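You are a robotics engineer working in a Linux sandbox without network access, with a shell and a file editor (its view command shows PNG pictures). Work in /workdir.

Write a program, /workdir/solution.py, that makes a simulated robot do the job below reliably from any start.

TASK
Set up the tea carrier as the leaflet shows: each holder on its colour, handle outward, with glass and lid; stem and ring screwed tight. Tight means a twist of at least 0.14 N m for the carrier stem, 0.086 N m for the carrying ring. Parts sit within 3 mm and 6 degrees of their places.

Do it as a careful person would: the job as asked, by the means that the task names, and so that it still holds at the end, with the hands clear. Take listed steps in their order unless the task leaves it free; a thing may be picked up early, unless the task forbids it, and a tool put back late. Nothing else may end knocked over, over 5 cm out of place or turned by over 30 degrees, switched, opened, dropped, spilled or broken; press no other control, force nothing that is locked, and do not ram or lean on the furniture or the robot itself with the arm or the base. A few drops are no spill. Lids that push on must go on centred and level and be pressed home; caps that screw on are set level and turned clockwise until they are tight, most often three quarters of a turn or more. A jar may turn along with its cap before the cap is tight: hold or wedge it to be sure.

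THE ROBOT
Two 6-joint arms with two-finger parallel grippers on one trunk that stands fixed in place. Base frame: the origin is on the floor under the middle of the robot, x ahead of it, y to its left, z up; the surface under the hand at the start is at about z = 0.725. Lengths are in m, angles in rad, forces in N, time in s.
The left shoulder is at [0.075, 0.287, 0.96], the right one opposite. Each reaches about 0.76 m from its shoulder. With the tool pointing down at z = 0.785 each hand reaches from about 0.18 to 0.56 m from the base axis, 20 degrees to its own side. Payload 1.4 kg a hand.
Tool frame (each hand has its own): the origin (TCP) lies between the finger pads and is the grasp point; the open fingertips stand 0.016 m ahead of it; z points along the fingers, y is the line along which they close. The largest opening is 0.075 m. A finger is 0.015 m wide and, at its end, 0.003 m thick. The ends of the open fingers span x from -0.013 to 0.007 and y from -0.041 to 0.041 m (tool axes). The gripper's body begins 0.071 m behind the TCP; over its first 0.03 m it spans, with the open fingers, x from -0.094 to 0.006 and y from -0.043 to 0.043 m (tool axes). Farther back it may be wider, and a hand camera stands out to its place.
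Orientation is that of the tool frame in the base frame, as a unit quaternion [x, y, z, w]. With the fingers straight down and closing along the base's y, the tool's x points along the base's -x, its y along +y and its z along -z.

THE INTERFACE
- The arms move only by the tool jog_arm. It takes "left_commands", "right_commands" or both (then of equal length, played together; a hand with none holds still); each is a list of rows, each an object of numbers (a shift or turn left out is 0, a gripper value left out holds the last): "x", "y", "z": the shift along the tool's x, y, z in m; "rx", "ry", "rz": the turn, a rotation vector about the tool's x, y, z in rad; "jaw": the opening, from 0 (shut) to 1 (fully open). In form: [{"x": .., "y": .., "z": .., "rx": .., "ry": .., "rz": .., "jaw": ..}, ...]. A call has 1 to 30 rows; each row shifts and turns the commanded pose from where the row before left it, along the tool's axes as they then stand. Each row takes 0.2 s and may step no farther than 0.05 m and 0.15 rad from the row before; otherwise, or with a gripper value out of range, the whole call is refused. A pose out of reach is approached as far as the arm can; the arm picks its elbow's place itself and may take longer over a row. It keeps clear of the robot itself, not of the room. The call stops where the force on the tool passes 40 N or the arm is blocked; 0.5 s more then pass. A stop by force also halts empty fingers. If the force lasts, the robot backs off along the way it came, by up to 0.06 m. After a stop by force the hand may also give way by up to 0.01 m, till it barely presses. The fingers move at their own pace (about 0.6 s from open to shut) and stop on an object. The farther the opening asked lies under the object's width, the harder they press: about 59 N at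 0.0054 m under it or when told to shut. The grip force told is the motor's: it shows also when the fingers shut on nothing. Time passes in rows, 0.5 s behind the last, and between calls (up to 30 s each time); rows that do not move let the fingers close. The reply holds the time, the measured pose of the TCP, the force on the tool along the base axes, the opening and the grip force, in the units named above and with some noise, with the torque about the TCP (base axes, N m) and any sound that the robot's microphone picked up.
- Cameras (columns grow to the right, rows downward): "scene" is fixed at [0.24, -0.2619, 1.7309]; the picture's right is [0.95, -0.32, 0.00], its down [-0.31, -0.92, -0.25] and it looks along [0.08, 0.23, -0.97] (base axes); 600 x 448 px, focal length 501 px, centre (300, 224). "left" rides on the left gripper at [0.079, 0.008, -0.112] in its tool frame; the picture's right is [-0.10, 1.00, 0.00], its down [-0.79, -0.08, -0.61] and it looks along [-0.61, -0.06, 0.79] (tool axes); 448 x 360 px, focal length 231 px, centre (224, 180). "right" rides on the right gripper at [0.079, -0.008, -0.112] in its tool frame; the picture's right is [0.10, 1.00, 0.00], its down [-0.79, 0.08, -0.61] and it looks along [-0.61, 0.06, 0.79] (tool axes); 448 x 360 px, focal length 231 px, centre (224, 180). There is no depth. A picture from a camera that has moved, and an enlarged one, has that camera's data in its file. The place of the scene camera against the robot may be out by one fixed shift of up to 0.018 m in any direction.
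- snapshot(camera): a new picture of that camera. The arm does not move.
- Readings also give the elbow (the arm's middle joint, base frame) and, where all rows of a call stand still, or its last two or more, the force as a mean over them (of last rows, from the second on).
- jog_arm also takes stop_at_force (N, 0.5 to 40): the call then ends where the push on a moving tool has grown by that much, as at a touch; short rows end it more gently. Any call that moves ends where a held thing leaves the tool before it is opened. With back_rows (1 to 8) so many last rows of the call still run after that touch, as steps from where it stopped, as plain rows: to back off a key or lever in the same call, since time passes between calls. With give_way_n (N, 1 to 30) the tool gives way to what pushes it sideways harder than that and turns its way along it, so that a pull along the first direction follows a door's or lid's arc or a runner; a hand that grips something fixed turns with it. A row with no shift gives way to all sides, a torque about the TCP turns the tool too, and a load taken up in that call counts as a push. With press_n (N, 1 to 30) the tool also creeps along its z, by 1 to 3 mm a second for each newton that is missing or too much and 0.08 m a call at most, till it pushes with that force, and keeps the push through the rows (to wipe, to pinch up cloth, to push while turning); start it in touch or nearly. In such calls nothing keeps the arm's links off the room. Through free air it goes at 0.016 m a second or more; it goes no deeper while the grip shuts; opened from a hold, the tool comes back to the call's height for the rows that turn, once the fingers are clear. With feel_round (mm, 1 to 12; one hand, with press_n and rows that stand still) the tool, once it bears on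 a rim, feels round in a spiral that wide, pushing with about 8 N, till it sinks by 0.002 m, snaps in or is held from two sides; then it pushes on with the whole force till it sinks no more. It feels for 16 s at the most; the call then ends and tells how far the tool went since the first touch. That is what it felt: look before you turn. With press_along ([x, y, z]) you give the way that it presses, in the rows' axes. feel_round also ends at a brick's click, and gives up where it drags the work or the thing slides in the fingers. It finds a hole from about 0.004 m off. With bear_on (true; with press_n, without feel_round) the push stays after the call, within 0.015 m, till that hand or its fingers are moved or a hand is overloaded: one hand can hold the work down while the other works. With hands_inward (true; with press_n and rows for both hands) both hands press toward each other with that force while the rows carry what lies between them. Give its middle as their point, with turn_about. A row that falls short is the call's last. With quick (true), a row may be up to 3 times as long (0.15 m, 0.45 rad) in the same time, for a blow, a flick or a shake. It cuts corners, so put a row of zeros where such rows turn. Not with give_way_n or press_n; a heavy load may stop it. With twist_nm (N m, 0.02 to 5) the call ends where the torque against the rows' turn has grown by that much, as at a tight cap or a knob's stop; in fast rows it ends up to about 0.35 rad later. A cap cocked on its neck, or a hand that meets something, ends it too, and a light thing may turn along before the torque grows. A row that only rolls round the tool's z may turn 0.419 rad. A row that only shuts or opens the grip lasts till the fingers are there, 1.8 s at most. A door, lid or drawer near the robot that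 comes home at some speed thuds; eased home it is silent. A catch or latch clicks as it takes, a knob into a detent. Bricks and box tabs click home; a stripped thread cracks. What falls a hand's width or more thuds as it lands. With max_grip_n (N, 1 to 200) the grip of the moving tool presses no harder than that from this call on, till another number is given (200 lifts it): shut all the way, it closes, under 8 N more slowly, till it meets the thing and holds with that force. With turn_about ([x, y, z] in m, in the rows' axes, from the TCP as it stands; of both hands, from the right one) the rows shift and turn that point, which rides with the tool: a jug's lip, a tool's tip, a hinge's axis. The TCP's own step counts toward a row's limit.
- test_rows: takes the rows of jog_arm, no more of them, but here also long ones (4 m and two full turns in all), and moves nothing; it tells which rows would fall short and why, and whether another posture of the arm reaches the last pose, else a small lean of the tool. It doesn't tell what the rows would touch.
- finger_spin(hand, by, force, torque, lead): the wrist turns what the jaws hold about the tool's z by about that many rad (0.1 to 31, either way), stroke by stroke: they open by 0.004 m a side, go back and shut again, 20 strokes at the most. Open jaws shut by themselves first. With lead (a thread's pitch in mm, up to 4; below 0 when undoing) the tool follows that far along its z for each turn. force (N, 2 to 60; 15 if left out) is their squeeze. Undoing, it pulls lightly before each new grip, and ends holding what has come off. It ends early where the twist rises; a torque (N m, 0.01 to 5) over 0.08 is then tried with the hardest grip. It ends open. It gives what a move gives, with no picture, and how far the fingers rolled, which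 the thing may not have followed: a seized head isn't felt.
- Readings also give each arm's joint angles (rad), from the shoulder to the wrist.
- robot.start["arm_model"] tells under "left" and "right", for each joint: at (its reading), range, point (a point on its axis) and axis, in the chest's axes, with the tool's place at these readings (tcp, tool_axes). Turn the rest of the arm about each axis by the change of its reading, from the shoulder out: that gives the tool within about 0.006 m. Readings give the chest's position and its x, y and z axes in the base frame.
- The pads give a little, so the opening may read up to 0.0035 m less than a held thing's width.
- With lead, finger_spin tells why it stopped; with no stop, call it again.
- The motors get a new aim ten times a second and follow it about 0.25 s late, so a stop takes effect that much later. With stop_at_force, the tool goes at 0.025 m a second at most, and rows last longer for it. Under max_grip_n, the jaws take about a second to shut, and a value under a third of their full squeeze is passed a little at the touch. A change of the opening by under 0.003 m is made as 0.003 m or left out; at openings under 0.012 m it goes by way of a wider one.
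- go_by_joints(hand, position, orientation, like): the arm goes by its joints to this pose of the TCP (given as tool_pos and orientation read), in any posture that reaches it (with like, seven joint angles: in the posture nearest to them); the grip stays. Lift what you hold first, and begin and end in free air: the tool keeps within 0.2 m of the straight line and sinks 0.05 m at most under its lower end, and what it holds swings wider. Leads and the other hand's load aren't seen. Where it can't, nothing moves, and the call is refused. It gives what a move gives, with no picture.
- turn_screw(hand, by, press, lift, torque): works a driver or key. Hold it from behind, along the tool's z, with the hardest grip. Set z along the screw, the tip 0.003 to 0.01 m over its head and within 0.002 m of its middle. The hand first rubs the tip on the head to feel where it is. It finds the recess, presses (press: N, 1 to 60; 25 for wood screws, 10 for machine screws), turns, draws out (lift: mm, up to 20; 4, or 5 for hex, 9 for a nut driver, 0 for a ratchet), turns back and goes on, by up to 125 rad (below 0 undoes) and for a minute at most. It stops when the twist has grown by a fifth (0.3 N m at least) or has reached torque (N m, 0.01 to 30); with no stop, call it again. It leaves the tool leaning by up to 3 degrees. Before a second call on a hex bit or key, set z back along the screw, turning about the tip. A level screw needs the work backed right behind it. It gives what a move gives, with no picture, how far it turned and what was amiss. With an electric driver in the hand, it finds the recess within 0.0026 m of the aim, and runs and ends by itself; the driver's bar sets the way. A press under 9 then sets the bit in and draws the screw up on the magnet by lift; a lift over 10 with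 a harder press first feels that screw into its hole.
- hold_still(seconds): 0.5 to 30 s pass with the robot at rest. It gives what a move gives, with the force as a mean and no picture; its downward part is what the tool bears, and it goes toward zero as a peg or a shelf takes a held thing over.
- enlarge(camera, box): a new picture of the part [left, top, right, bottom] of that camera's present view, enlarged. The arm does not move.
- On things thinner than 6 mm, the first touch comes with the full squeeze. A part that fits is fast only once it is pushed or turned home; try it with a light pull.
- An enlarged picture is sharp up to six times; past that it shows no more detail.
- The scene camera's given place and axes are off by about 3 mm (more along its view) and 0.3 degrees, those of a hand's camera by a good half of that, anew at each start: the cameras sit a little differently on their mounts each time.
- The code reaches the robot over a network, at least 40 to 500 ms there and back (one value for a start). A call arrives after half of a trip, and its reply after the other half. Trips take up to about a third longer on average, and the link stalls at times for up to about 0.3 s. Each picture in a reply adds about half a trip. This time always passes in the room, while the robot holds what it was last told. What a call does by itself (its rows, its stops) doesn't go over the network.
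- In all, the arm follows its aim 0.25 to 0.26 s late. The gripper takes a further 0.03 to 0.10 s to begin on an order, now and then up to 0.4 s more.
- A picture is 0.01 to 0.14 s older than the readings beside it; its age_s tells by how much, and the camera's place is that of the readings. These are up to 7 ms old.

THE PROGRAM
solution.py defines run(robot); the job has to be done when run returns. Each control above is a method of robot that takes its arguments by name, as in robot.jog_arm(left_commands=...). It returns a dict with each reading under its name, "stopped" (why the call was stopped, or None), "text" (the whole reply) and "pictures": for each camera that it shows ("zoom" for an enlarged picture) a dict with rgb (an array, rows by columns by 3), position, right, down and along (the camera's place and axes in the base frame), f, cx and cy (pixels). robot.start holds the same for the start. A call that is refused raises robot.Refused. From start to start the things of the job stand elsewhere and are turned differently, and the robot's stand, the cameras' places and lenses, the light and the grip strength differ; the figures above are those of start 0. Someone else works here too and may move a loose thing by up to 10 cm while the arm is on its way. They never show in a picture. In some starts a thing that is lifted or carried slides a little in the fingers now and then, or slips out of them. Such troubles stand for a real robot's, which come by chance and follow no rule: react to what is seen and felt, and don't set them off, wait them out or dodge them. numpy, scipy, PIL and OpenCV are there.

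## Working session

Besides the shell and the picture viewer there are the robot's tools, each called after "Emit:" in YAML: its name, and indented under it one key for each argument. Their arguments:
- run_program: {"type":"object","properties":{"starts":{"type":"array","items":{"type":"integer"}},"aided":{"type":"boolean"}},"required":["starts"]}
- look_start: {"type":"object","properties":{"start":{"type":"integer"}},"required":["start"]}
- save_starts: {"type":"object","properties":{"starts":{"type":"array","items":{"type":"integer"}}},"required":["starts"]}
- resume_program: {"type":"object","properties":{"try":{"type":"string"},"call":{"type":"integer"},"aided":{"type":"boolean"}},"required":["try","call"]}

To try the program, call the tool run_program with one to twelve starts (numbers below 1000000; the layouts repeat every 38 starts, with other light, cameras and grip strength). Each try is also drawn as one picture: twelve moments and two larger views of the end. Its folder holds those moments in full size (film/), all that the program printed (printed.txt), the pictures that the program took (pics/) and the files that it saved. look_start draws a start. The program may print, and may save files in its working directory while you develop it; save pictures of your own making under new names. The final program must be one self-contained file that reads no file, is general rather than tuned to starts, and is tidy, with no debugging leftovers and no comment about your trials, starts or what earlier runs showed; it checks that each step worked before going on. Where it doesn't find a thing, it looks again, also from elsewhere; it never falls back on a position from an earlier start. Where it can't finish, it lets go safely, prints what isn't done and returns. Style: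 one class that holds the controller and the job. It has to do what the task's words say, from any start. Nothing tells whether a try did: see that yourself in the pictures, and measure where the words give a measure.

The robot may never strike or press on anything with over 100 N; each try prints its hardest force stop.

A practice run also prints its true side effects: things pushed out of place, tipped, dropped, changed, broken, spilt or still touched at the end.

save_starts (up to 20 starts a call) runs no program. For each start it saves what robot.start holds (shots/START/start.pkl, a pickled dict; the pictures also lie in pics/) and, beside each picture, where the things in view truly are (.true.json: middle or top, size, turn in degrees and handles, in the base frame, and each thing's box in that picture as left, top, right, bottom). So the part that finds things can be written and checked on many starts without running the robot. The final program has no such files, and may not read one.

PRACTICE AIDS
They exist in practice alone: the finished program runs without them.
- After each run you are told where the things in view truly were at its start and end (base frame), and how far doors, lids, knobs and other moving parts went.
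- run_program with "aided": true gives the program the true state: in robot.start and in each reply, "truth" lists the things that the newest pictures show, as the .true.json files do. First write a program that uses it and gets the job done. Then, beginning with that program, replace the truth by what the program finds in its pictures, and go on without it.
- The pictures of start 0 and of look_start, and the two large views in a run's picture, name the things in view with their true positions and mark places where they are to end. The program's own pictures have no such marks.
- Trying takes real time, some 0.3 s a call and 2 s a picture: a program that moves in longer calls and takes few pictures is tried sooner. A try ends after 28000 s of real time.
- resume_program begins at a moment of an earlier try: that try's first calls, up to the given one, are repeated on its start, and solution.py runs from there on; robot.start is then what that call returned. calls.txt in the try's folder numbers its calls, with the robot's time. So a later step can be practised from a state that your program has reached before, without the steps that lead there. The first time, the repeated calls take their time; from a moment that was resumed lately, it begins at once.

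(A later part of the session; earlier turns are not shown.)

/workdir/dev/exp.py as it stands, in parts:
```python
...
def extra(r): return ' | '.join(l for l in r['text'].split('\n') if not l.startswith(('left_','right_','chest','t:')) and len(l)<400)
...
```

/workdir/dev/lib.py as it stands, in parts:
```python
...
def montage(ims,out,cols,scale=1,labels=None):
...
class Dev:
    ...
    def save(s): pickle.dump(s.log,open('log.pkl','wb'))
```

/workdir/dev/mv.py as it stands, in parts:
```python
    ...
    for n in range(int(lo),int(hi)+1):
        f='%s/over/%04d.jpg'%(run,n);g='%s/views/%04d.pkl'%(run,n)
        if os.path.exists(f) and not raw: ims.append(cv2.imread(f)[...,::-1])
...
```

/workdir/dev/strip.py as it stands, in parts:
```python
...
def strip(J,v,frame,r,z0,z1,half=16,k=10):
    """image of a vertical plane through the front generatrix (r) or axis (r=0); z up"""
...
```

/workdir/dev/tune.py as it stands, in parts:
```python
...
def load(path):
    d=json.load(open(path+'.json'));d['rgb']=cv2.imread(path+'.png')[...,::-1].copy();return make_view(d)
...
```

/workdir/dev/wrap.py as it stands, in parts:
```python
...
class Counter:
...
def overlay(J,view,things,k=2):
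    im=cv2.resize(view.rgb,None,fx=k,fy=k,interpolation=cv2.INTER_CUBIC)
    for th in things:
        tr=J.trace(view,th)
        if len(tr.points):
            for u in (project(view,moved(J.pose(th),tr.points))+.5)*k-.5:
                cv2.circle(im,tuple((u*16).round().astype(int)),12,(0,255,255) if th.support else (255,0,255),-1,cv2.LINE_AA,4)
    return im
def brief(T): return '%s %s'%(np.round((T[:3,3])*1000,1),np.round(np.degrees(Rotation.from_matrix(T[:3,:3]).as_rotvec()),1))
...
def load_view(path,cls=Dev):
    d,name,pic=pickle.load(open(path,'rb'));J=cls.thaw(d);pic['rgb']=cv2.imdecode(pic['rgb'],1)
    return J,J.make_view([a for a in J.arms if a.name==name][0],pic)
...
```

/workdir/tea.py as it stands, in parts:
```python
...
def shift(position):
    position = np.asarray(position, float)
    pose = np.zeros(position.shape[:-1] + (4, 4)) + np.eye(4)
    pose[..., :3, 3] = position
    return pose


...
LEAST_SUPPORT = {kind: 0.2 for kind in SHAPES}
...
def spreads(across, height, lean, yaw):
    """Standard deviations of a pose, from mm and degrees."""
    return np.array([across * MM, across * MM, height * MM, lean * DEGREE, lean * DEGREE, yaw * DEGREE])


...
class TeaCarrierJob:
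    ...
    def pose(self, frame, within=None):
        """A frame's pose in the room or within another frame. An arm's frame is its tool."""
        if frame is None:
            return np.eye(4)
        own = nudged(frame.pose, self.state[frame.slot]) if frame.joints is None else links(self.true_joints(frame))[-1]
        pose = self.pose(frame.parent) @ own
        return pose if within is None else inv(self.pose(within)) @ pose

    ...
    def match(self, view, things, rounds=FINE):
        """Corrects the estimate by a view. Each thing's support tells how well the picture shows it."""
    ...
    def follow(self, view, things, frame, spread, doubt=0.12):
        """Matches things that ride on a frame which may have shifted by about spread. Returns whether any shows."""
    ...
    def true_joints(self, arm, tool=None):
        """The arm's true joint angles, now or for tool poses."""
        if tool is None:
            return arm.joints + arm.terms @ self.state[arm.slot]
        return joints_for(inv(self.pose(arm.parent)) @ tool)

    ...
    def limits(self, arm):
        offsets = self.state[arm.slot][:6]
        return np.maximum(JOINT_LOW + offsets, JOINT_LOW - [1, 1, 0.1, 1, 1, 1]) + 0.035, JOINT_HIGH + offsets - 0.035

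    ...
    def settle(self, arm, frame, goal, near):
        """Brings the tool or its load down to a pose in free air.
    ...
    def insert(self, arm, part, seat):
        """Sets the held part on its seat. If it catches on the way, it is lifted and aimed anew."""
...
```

View /workdir/dev/m.png

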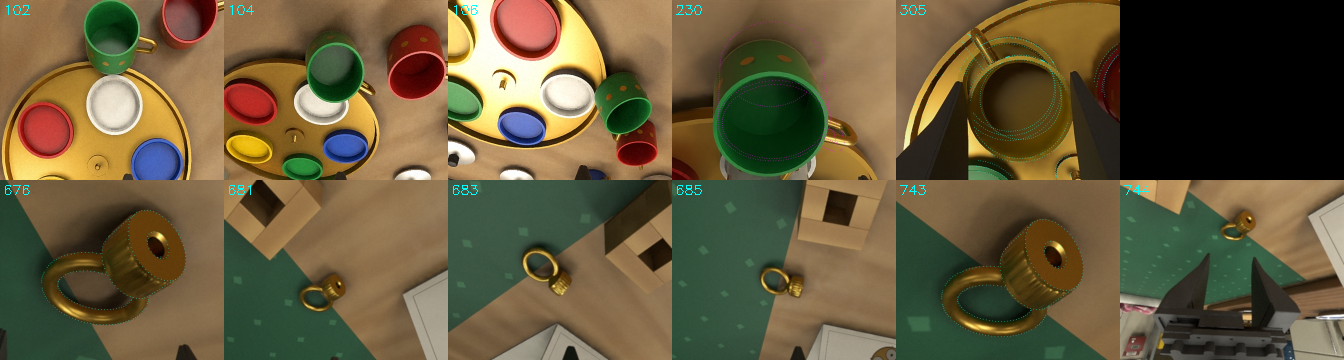

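```bash
cd /workdir/dev && cat > t10.py <<'E'
from wrap import *
import glob,re
R=[]
for run in sorted(glob.glob('/workdir/runs/02[56]*')):
    groups=[];arm=None
    for l in open(run+'/log.txt'):
        w=l.split()
        if len(w)<3: continue
        if w[2]=='follow': last=int(w[0]);new=True
        if w[2]=='miss':
            m=np.array(l.split('[')[1].strip(' ]\n').split(),float)
            if new: groups.append((last,[]));new=False
            groups[-1][1].append(m)
    for call,M in groups:
        d,name,_=pickle.load(open('%s/views/%04d.pkl'%(run,call),'rb'));a=[a for a in d['arms'] if a.name==name][0]
        M=np.array(M);R.append((a.joints[2]+1.33,len(M),np.median(norm(M[:,:3],axis=1)),norm(M[-1,:2]),a.joints[1],a.joints[3],a.joints[4],int(run.split('start')[-1]),call,norm(M[:,:3],axis=1).max()))
R=np.array(R);np.save('/tmp/settle.npy',R)
for lo,hi in zip((0,.3,.4,.5,.6,.7,.8,1,1.3,1.7),(.3,.4,.5,.6,.7,.8,1,1.3,1.7,3)):
    k=(R[:,0]>=lo)&(R[:,0]<hi);print(lo,k.sum(),R[k,1:4].mean(0) if k.any() else '',(R[k,1]>=9).sum(),R[k,9].max() if k.any() else '')
print(R[R[:,2]>3.8])
E
python t10.py
```

```text
0 7 [4.86 5.64 3.91] 2 23.397472085676263
0.3 38 [3.   2.52 0.81] 0 12.763718110331332
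0.4 84 [2.87 2.43 0.84] 3 31.795951000088046
0.5 71 [2.39 1.95 0.77] 1 8.281388772422172
0.6 46 [2.35 2.12 0.77] 0 7.2740703873416015
0.7 43 [2.79 1.84 0.68] 0 8.45422379642271
0.8 53 [2.23 1.91 0.84] 0 9.891541841391563
1 117 [2.1  1.68 0.82] 1 11.574217036154108
1.3 166 [2.17 1.7  0.83] 0 10.074983870954831
1.7 123 [1.93 1.67 0.77] 0 8.316748162593358
[[  0.4    2.     4.19   0.72   1.22  -0.5    0.06   1.   125.     7.32]
 [  0.4    4.     4.1    1.     1.09  -0.43   0.02   1.   314.     5.16]
 [  0.48   2.     4.94   1.04   1.05  -0.47   0.03   1.   481.     8.84]
 [  0.28   2.     5.09   2.3    1.17  -0.5    0.25   1.   544.     7.26]
 [  0.51   2.     4.26   1.43   1.16  -0.48  -0.02   2.    99.     6.44]
 [  0.44   2.     5.15   0.13   1.19  -1.13   0.05   2.   303.     8.35]
 [  0.47   3.     5.22   0.97   1.16  -0.58  -0.04   2.   365.     8.96]
 [  1.05   2.     5.77   0.78   0.77  -1.16   0.02   2.   423.     9.53]
 [  0.78   2.     3.89   0.69   0.8   -0.37   0.05   2.   464.     6.12]
 [  0.45   2.     4.     1.57   0.86  -0.56   0.03   2.   615.     5.88]
 [  0.43   2.     4.19   0.71   0.88  -0.55   0.02   2.   625.     7.19]
 [  0.89   2.     4.94   1.1    0.98  -0.62   0.15   3.   156.     8.51]
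 [  0.36   4.     4.94   0.21   1.12  -0.39  -0.01   3.   335.     7.28]
 [  0.87   2.     5.08   0.8    0.84  -0.63   0.01   3.   421.     9.36]
 [  0.32   2.     4.66   0.78   1.12  -0.37   0.01   3.   584.     7.25]
 [  0.46   2.     4.6    0.91   1.2   -0.37  -0.06  10.   290.     8.15]
 [  0.53   2.     3.86   0.12   1.06  -0.29  -0.01  10.   378.     7.54]
 [  0.41   2.     4.44   1.25   1.09  -0.36  -0.06  10.   540.     6.87]
 [  0.92   1.     4.68   4.37   0.79  -0.78  -0.05  10.   669.     4.68]
 [  0.93   2.     5.77   1.63   0.74  -0.43   0.01  10.   715.     9.89]
 [  0.53   3.     3.94   0.64   1.05  -0.36  -0.01  11.   214.     5.51]
 [  1.02   2.     4.81   1.22   0.76  -0.55  -0.01  11.   225.     8.31]
 [  0.64   2.     4.28   1.15   1.03  -0.97  -0.04  11.   318.     6.84]
 [  1.18   2.     5.28   2.33   0.69  -1.01   0.05  11.   376.     7.58]
 [  1.43   2.     4.66   2.27   0.54  -1.28  -0.01  11.   493.     7.04]
 [  1.49   2.     3.9    0.58   0.29  -1.21  -0.04  11.   738.     7.19]
 [  0.44   2.     5.44   0.38   1.22  -1.22   0.33  13.   455.    10.05]
 [  0.53   2.     5.03   0.96   1.14  -0.56   0.03  13.   591.     8.28]
 [  1.44   2.     4.     0.48   0.52  -1.22  -0.02  13.   647.     6.71]
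 [  0.05   7.    12.7    7.73   1.44  -0.16  -0.37  15.   297.    23.4 ]
 [  0.04   9.    11.27  14.83   1.46  -0.19  -0.38  15.   305.    23.23]
 [  0.77   2.     3.86   0.57   0.94  -0.4    0.05   5.   232.     6.62]
 [  1.45   2.     4.07   0.78   0.48  -0.96   0.05   5.   386.     7.37]
 [  1.63   2.     4.43   1.53   0.42  -1.35  -0.03   5.   443.     7.23]
 [  0.64   2.     3.91   0.33   0.88  -0.38   0.04   5.   456.     7.27]
 [  1.06   2.     5.65   1.05   0.89  -0.65   0.01   6.   205.     9.88]
 [  1.42   2.     5.26   1.53   0.51  -1.    -0.06   6.   378.     8.05]
 [  0.65   2.     3.86   1.52   0.94  -0.54   0.03   6.   429.     6.18]
 [  0.42   9.     9.59   5.57   1.23  -0.67  -0.33   6.   743.    31.8 ]
 [  0.3    3.     3.98   0.65   1.31  -0.63  -0.54   6.   813.     9.58]
 [  1.07   1.     3.83   3.63   0.73  -0.49  -0.04   7.   365.     3.83]
 [  0.39   2.     3.97   0.44   1.21  -0.44   0.03   7.   477.     5.95]
 [  0.36   7.     4.45   0.42   1.21  -0.51  -0.     8.    89.     9.  ]
 [  1.53   1.     4.32   4.26   0.42  -1.08  -0.02   8.   393.     4.32]
 [  0.76   2.     5.22   1.12   0.82  -0.32  -0.01   8.   555.     8.45]
 [  0.49   1.     4.15   4.07   1.18  -0.33   0.03   9.   125.     4.15]
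 [  0.9    2.     4.03   0.68   0.86  -0.77   0.02   9.   300.     6.03]
 [  1.14   2.     4.18   0.68   0.73  -1.13   0.02   9.   390.     7.51]
 [  1.39   2.     5.57   0.74   0.61  -1.35   0.03   9.   416.    10.07]
 [  1.25   2.     6.49   0.87   0.78  -1.49   0.6    9.   463.    11.57]
 [  1.61   2.     3.89   1.39   0.21  -1.25  -0.03   9.   677.     6.06]
 [  0.3    3.     3.88   0.79   1.29  -0.49   0.05   9.   692.     8.99]
 [  1.7    2.     4.87   0.29   0.57  -2.41   1.19   9.   728.     8.32]
 [  1.7    2.     4.12   0.33   0.57  -2.41   1.21   9.   739.     7.2 ]
 [  1.71   2.     4.18   0.26   0.57  -2.43   1.21   9.   749.     7.09]]
```

```bash
cd /workdir/dev && cat > t11.py <<'E'
from exp import *
import glob,collections,re
for f in ('026_start15/views/0305','026_start6/views/0743','026_start10/views/0180'):
    d,name,_=pickle.load(open('/workdir/runs/%s.pkl'%f,'rb'));a=[a for a in d['arms'] if a.name==name][0]
    print(f,a.joints,np.degrees(d['state'][a.slot]).reshape(4,6)[:2].ravel(),extra(d['reply'])[:600])
C=collections.Counter()
for f in glob.glob('/workdir/runs/026*/views/*.pkl'):
    d,name,_=pickle.load(open(f,'rb'))
    for l in extra(d['reply']).split(' | '): C[re.sub(r'[-\d.]+','#',l)[:150]]+=1
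for k,v in C.most_common(14): print(v,k)
E
python t11.py
```

```text
026_start15/views/0305 [-0.83  1.46 -1.29 -0.19 -0.38  1.58] [ 1.1   0.31 -0.3   2.26  0.54 -1.81  0.    0.03  0.03  0.25  0.05  0.  ] left joints allow a turn about the tool's z of: [0.0, 0.0]
026_start6/views/0743 [-0.08  1.23 -0.91 -0.67 -0.33 -0.74] [-0.88  0.23  0.04  2.6   0.88 -2.87  0.    0.03 -0.    0.4   0.14  0.02] right joints allow a turn about the tool's z of: [1.222, -0.349]
026_start10/views/0180 [-0.95  1.39 -1.2  -0.22 -0.06 -1.09] [-1.4  -0.28  0.96  1.32  2.54 -1.25  0.    0.05 -0.03  0.31 -0.04  0.  ] left joints allow a turn about the tool's z of: [0.873, 0.0]
1384 right joints allow a turn about the tool's z of: [#, #]
1087 left joints allow a turn about the tool's z of: [#, #]
1 left hand out of reach, approached as far as the arm can: row # (row #: joint # at its end (# is at the shoulder); short by # m and # rad)
```

```bash
cd /workdir/dev && cat > t12.py <<'E'
from exp import *
for f,k in (('026_start6/views/0743',0),('026_start6/views/0813',0),('026_start6/views/0668',0)):
    J,v=load_view('/workdir/runs/%s.pkl'%f);arm=v.arm;J.say=lambda *a:0
    T=J.pose(arm);print(f,brief(T),arm.joints,J.true_joints(arm),J.limits(arm)[0])
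    for dz in (0,-.0015,-.0175,-.045): print(dz,J.true_joints(arm,shift(dz*UP)@T))
E
python t12.py; sed -n 741,756p ../runs/026_start6/calls.txt | tr '\n' ';'; grep "^81[3-9] " ../runs/026_start6/log.txt | cut -c1-100;  grep "^66[5-9] \|^67[0-9] " ../runs/026_start6/log.txt | cut -c1-100
```

```text
026_start6/views/0743 [ 620.3 -381.7  788.7] [ 70.9 139.6 -15.6] [-0.08  1.23 -0.91 -0.67 -0.33 -0.74] [-0.1   1.24 -0.91 -0.62 -0.31 -0.79] [-1.98 -1.5  -1.16 -3.03 -1.49 -2.07]
0 [-0.1   1.24 -0.91 -0.62 -0.31 -0.79]
-0.0015 [-0.1   1.24 -0.91 -0.63 -0.31 -0.79]
-0.0175 [-0.1   1.25 -0.87 -0.68 -0.31 -0.79]
-0.045 [-0.1   1.29 -0.84 -0.75 -0.31 -0.79]
026_start6/views/0813 [ 631.8 -385.7  783.5] [ 80.8 125.3 -25.9] [-0.04  1.31 -1.03 -0.63 -0.54 -0.96] [-0.05  1.32 -1.03 -0.58 -0.53 -1.01] [-1.98 -1.5  -1.16 -3.03 -1.49 -2.07]
0 [-0.05  1.32 -1.03 -0.58 -0.53 -1.01]
-0.0015 [-0.05  1.32 -1.02 -0.58 -0.53 -1.01]
-0.0175 [-0.05  1.33 -0.98 -0.63 -0.53 -1.01]
-0.045 [-0.05  1.37 -0.95 -0.7  -0.53 -1.01]
741 1468.3 s jog_arm;742 1472.2 s jog_arm;743 1472.4 s enlarge;744 1472.8 s snapshot;745 1475.2 s jog_arm;746 1477.6 s jog_arm;747 1480.1 s jog_arm;748 1482.6 s jog_arm;749 1485.1 s jog_arm;750 1487.6 s jog_arm;751 1490.1 s jog_arm;752 1492.4 s jog_arm;753 1494.9 s jog_arm;754 1496.0 s jog_arm;755 1497.6 s jog_arm;756 1503.2 s jog_arm;813 t1612 follow 813 [68, 81] 0.1s ring:0.33 [1.8 3.7 1.9]
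815 t1615   miss [-3.39 -0.38 -8.95  0.02  0.95  0.24]
816 t1617   miss [-2.32 -0.41 -3.21  0.08  0.55 -0.34]
817 t1620   miss [ 0.2  -0.62  0.9   0.09  0.12  0.18]
818 t1620 follow 818 [67, 74] 0.1s ring:0.28 [-2.6 -0.5 -1.9]
819 t1622   at [ 0.77  0.34  0.84 -0.04 -0.1  -0.18]
665 t1283 follow 665 [340, 338] 0.5s lid:0.69 [-0.7  0.  -0.4] bowl:0.69 [-0.6  0.  -0.4] cover:0.71
665 t1283 PLACED cover 0.71 [ 1.2  0.6 -0.2] [-0.  -0.   0.3]
665 t1283 CHECKPOINT ring
665 t1283 PLAN ring right 5.97141550727256 False 20.00000000000001
669 t1326 follow 669 [101, 137] 0.1s ring:0.50 [ 2.4 -0.8  0.8]
671 t1329   miss [-2.02  0.81 -4.26  0.06  0.63 -0.42]
672 t1332   miss [ 1.22 -1.02  1.55  0.14 -0.29  0.11]
673 t1334   miss [-0.35 -1.32 -0.23  0.13  0.15  0.08]
674 t1337   miss [-1.03 -1.22 -1.52 -0.19  0.07  0.15]
675 t1339   miss [-0.6  -0.41  0.27  0.05 -0.13 -0.16]
676 t1339 follow 676 [127, 129] 0.1s ring:0.50 [-0.1  0.3 -0.2]
677 t1342   at [ 0.06  0.05  1.98 -0.06  0.01  0.1 ]
678 t1344   opening 0.0368 22.0
679 t1347 MISHAP the right arm was stopped: stopped in row 7 (right hand): the held thing left the t
679 t1347 WHERE [(0.0, '[ 598.4 -338.   783.7] [94.8 34.  21.1]')]Traceback (most recent call last):
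  File "/workdir/dev/t12.py", line 3, in <module>
    J,v=load_view('/workdir/runs/%s.pkl'%f);arm=v.arm;J.say=lambda *a:0
        ~~~~~~~~~^^^^^^^^^^^^^^^^^^^^^^^^^^
  File "/workdir/dev/wrap.py", line 73, in load_view
    d,name,pic=pickle.load(open(path,'rb'));J=cls.thaw(d);pic['rgb']=cv2.imdecode(pic['rgb'],1)
                           ~~~~^^^^^^^^^^^
FileNotFoundError: [Errno 2] No such file or directory: '/workdir/runs/026_start6/views/0668.pkl'
```

```bash
cd /workdir && cat > dev/mm.py <<'E'
"montage over runs: cols scale RUN:call ..."
import sys,glob,os
sys.path.insert(0,'/workdir/dev')
from wrap import *
from lib import montage
ims=[];lab=[]
for a in sys.argv[3:]:
    r,n=a.split(':');run=glob.glob('/workdir/runs/%s'%r.replace('_','_start'))[0];raw=n.startswith('r');n=n.lstrip('r');lo,hi=(n.split('-')*2)[:2]
    for n in range(int(lo),int(hi)+1):
        f='%s/over/%04d.jpg'%(run,n);g='%s/views/%04d.pkl'%(run,n)
        if os.path.exists(f) and not raw: ims.append(cv2.imread(f)[...,::-1])
        elif os.path.exists(g): ims.append(cv2.resize(cv2.imdecode(pickle.load(open(g,'rb'))[2]['rgb'],1),None,fx=2,fy=2,interpolation=cv2.INTER_CUBIC))
        else: continue
        lab.append('%s:%d'%(r,n))
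montage(ims,'/workdir/dev/m.png',int(sys.argv[1]),float(sys.argv[2])/2,lab)
E
python dev/mm.py 6 .5 026_5:631 026_7:90 026_8:165-173 026_10:308 026_10:449 026_11:416 026_13:140 026_13:505 026_14:140 026_6:813-824 026_13:206-208 026_14:425-427; grep -h "^\(17[0-3]\|16[5-9]\) " runs/026_start8/log.txt | cut -c1-100
```

```text
166 t322   miss [-1.95  0.23 -2.28  0.05  0.15  0.11]
167 t325   miss [ 0.41 -1.45  0.81 -0.12  0.14 -0.04]
168 t327   miss [-1.38  0.37  0.56 -0.18  0.07 -0.06]
169 t330   miss [ 0.82 -1.37 -0.47 -0.36  0.02 -0.05]
170 t332   miss [-0.4  -0.13  0.57  0.21  0.03 -0.13]
171 t332 follow 171 [175, 194] 0.0s holder:0.38 [-0.4 -0.7  0.1]
172 t335   at [-1.45  0.75 -1.8  -0.07  0.19  0.12]
173 t336   opening 0.0611 21.3
173 t336 MISHAP the fingers missed the holder for the yellow place
173 t336 WHERE []
```

View /workdir/dev/m.png

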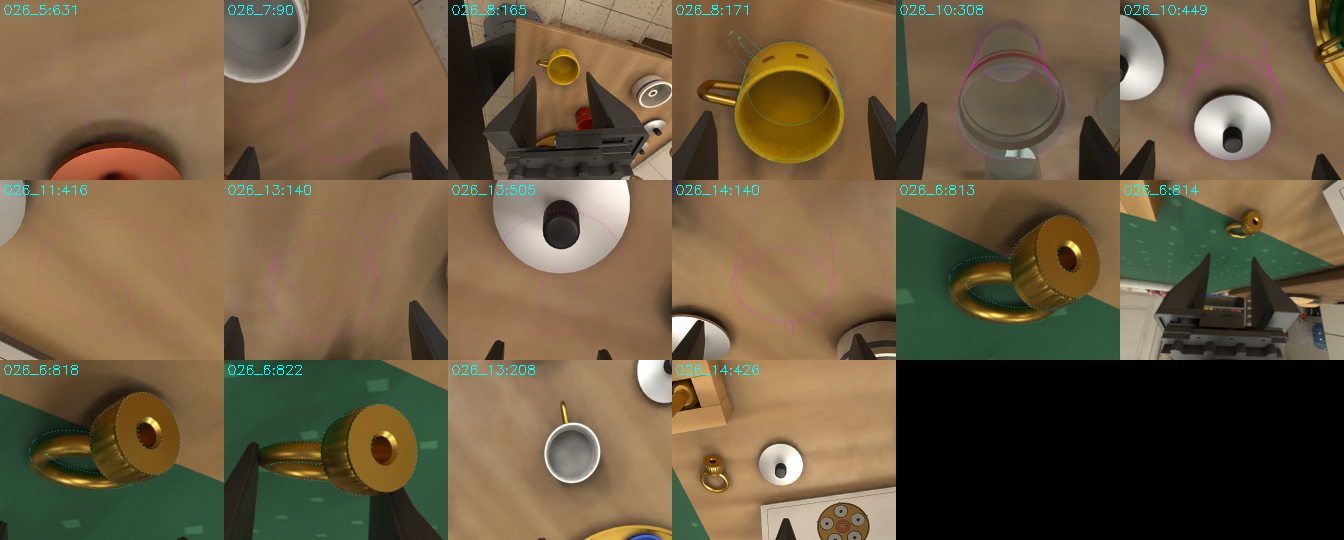

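```bash
cd /workdir/dev && cat > t13.py <<'E'
from exp import *
import tea,glob,re
J,v=load_view('/workdir/runs/026_start10/views/0308.pkl');p=J.parts[7];print(brief(J.pose(p)))
tea.LEAST_SUPPORT['glass']=0.05
J.follow(v,[p],p,spreads(6,0,0,10));print(p.support,brief(J.pose(p)))
cv2.imwrite('m.png',np.hstack([overlay(J,v,[p]),cv2.resize(v.rgb,None,fx=2,fy=2)])[...,::-1])
S={}
for run in sorted(glob.glob('/workdir/runs/02[56]*')):
    M={};n0=None
    for l in open(run+'/log.txt'):
        m=re.match(r'(\d+) t\d+ ([a-z]+)( for the \w+ place)? \((\d+), (\d+)\) (\S+) (\S+)',l)
        if m and (n0 is None or m[1]==n0): n0=m[1];M.setdefault((m[2],m[3]),[]).append((float(m[7]),int(m[4]),int(m[5])))
        m=re.match(r'\d+ t\d+ follow \d+ \S+ \S+ \S+ (\w+):(\S+) \[[^]]*\]$',l.strip())
        if m: S.setdefault((run[14:],m[1]),[]).append(float(m[2]))
    print(run[14:],' '.join('%s%.0f'%(k[0][0] if k[0]!='cover' else 'c',100*max(x)[0]) for k,x in M.items()),'| glass sup',np.sort([x for x in S.get((run[14:],'glass'),[0]) if x])[:3])
E
python t13.py; grep "^\(8[0-9]\|24[0-9]\|36[0-9]\|50[0-9]\) t[0-9]* glass" ../runs/026_start10/log.txt | awk '{printf "%s %s %s%s %.2f %.2f; ",$1,$6,$8,$9,$10,$11}'
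```

```text
[ 331.7 -302.7  725. ] [-0.1 -0.1 -0.3]
follow 0 [126, 128] 0.1s glass:0.19 [-0.1  0.3 -0. ]
0.18580957439782586 [ 331.6 -302.5  725. ] [-0.1 -0.1 -0.3]
025_start1 b89 h81 h86 h82 h85 h80 c83 l84 l83 l83 l82 l79 s57 g58 g57 g56 g52 g51 r50 | glass sup [0.22 0.24 0.25]
025_start2 b84 h85 h89 h86 h82 h86 c76 l88 l87 l86 l81 l70 s55 g65 g63 g60 g59 g52 r82 | glass sup [0.22 0.23 0.28]
025_start3 b74 h58 h83 h70 h66 h71 c50 l73 l58 l53 l47 l46 s58 g67 g65 g65 g64 g64 r50 | glass sup [0.31 0.32 0.34]
025_start4 b89 h87 h89 h88 h87 h82 c77 l87 l86 l86 l85 l84 s56 g68 g64 g63 g63 g62 r68 | glass sup []
026_start10 b85 h85 h81 h76 h84 h75 c63 l71 l64 l60 l53 l48 s42 g56 g53 g52 g49 g36 r44 | glass sup [0.2  0.2  0.21]
026_start11 b84 h80 h85 h78 h84 h82 c75 l80 l80 l79 l77 l61 s57 g63 g62 g60 g53 g45 r51 | glass sup [0.28 0.28 0.32]
026_start13 b89 h86 h88 h87 h88 h83 c78 l89 l88 l86 l85 l81 s60 g66 g64 g64 g64 g57 r56 | glass sup [0.29 0.29 0.3 ]
026_start14 b88 h84 h85 h85 h85 h83 c80 l86 l85 l84 l81 l81 s54 g72 g68 g66 g66 g61 r61 | glass sup [0.32 0.33 0.34]
026_start15 b86 h84 h87 h86 h85 h84 c59 l88 l85 l84 l83 l81 s52 g63 g61 g61 g60 g57 r67 | glass sup []
026_start5 b85 h84 h84 h86 h87 h82 c77 l86 l84 l82 l75 l75 s58 g68 g64 g63 g59 g59 r72 | glass sup [0.27 0.29 0.3 ]
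026_start6 b85 h84 h87 h87 h85 h84 c76 l86 l81 l81 l80 l80 s56 g67 g62 g61 g58 g58 r63 | glass sup [0.25 0.25 0.25]
026_start7 b89 h84 h76 h85 h87 h84 c79 l88 l86 l86 l83 l77 s52 g62 g61 g60 g60 g59 r78 | glass sup [0.22 0.23 0.23]
026_start8 b88 h78 h79 h83 h84 h81 c69 l86 l86 l84 l80 l78 s60 g64 g63 g63 g60 g59 r62 | glass sup [0.24 0.27 0.27]
026_start9 b85 h84 h85 h73 h84 h83 c80 l85 l79 l79 l77 l75 s46 g63 g62 g61 g60 g57 r60 | glass sup [0.33 0.33 0.34]
87 red (149,453) 0.64 0.53; 87 red (260,378) 0.58 0.56; 87 red (231,293) 0.55 0.52; 87 red (317,306) 0.49 0.49; 87 yellow (149,453) 0.64 0.53; 87 yellow (231,293) 0.55 0.52; 87 yellow (317,306) 0.49 0.49; 87 green (231,293) 0.55 0.52; 87 green (317,306) 0.49 0.49; 87 green (418,470) 0.40 0.31; 87 blue (317,306) 0.49 0.49; 87 blue (418,470) 0.40 0.31; 87 blue (362,392) 0.38 0.36; 87 white (418,470) 0.40 0.31; 87 white (362,392) 0.38 0.36; 87 white (57,502) 0.30 0.29; 364 red (147,451) 0.68 0.62; 364 red (232,295) 0.59 0.47; 364 red (314,307) 0.53 0.58; 364 yellow (232,295) 0.59 0.47; 364 yellow (314,307) 0.53 0.58; 364 yellow (256,380) 0.42 0.34; 364 green (232,295) 0.59 0.47; 364 green (256,380) 0.42 0.34; 364 blue (256,380) 0.42 0.34; 364 blue (359,394) 0.39 0.40; 364 blue (415,467) 0.34 0.34; 364 blue (405,400) 0.30 0.20; 364 white (256,380) 0.42 0.34; 364 white (415,467) 0.34 0.34; 364 white (405,400) 0.30 0.20; 504 yellow (258,380) 0.68 0.58; 504 yellow (313,309) 0.57 0.54; 504 yellow (360,398) 0.56 0.57; 504 blue (313,309) 0.57 0.54; 504 blue (360,398) 0.56 0.57; 504 blue (410,383) 0.46 0.35; 504 white (313,309) 0.57 0.54; 504 white (410,383) 0.46 0.35; 
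```

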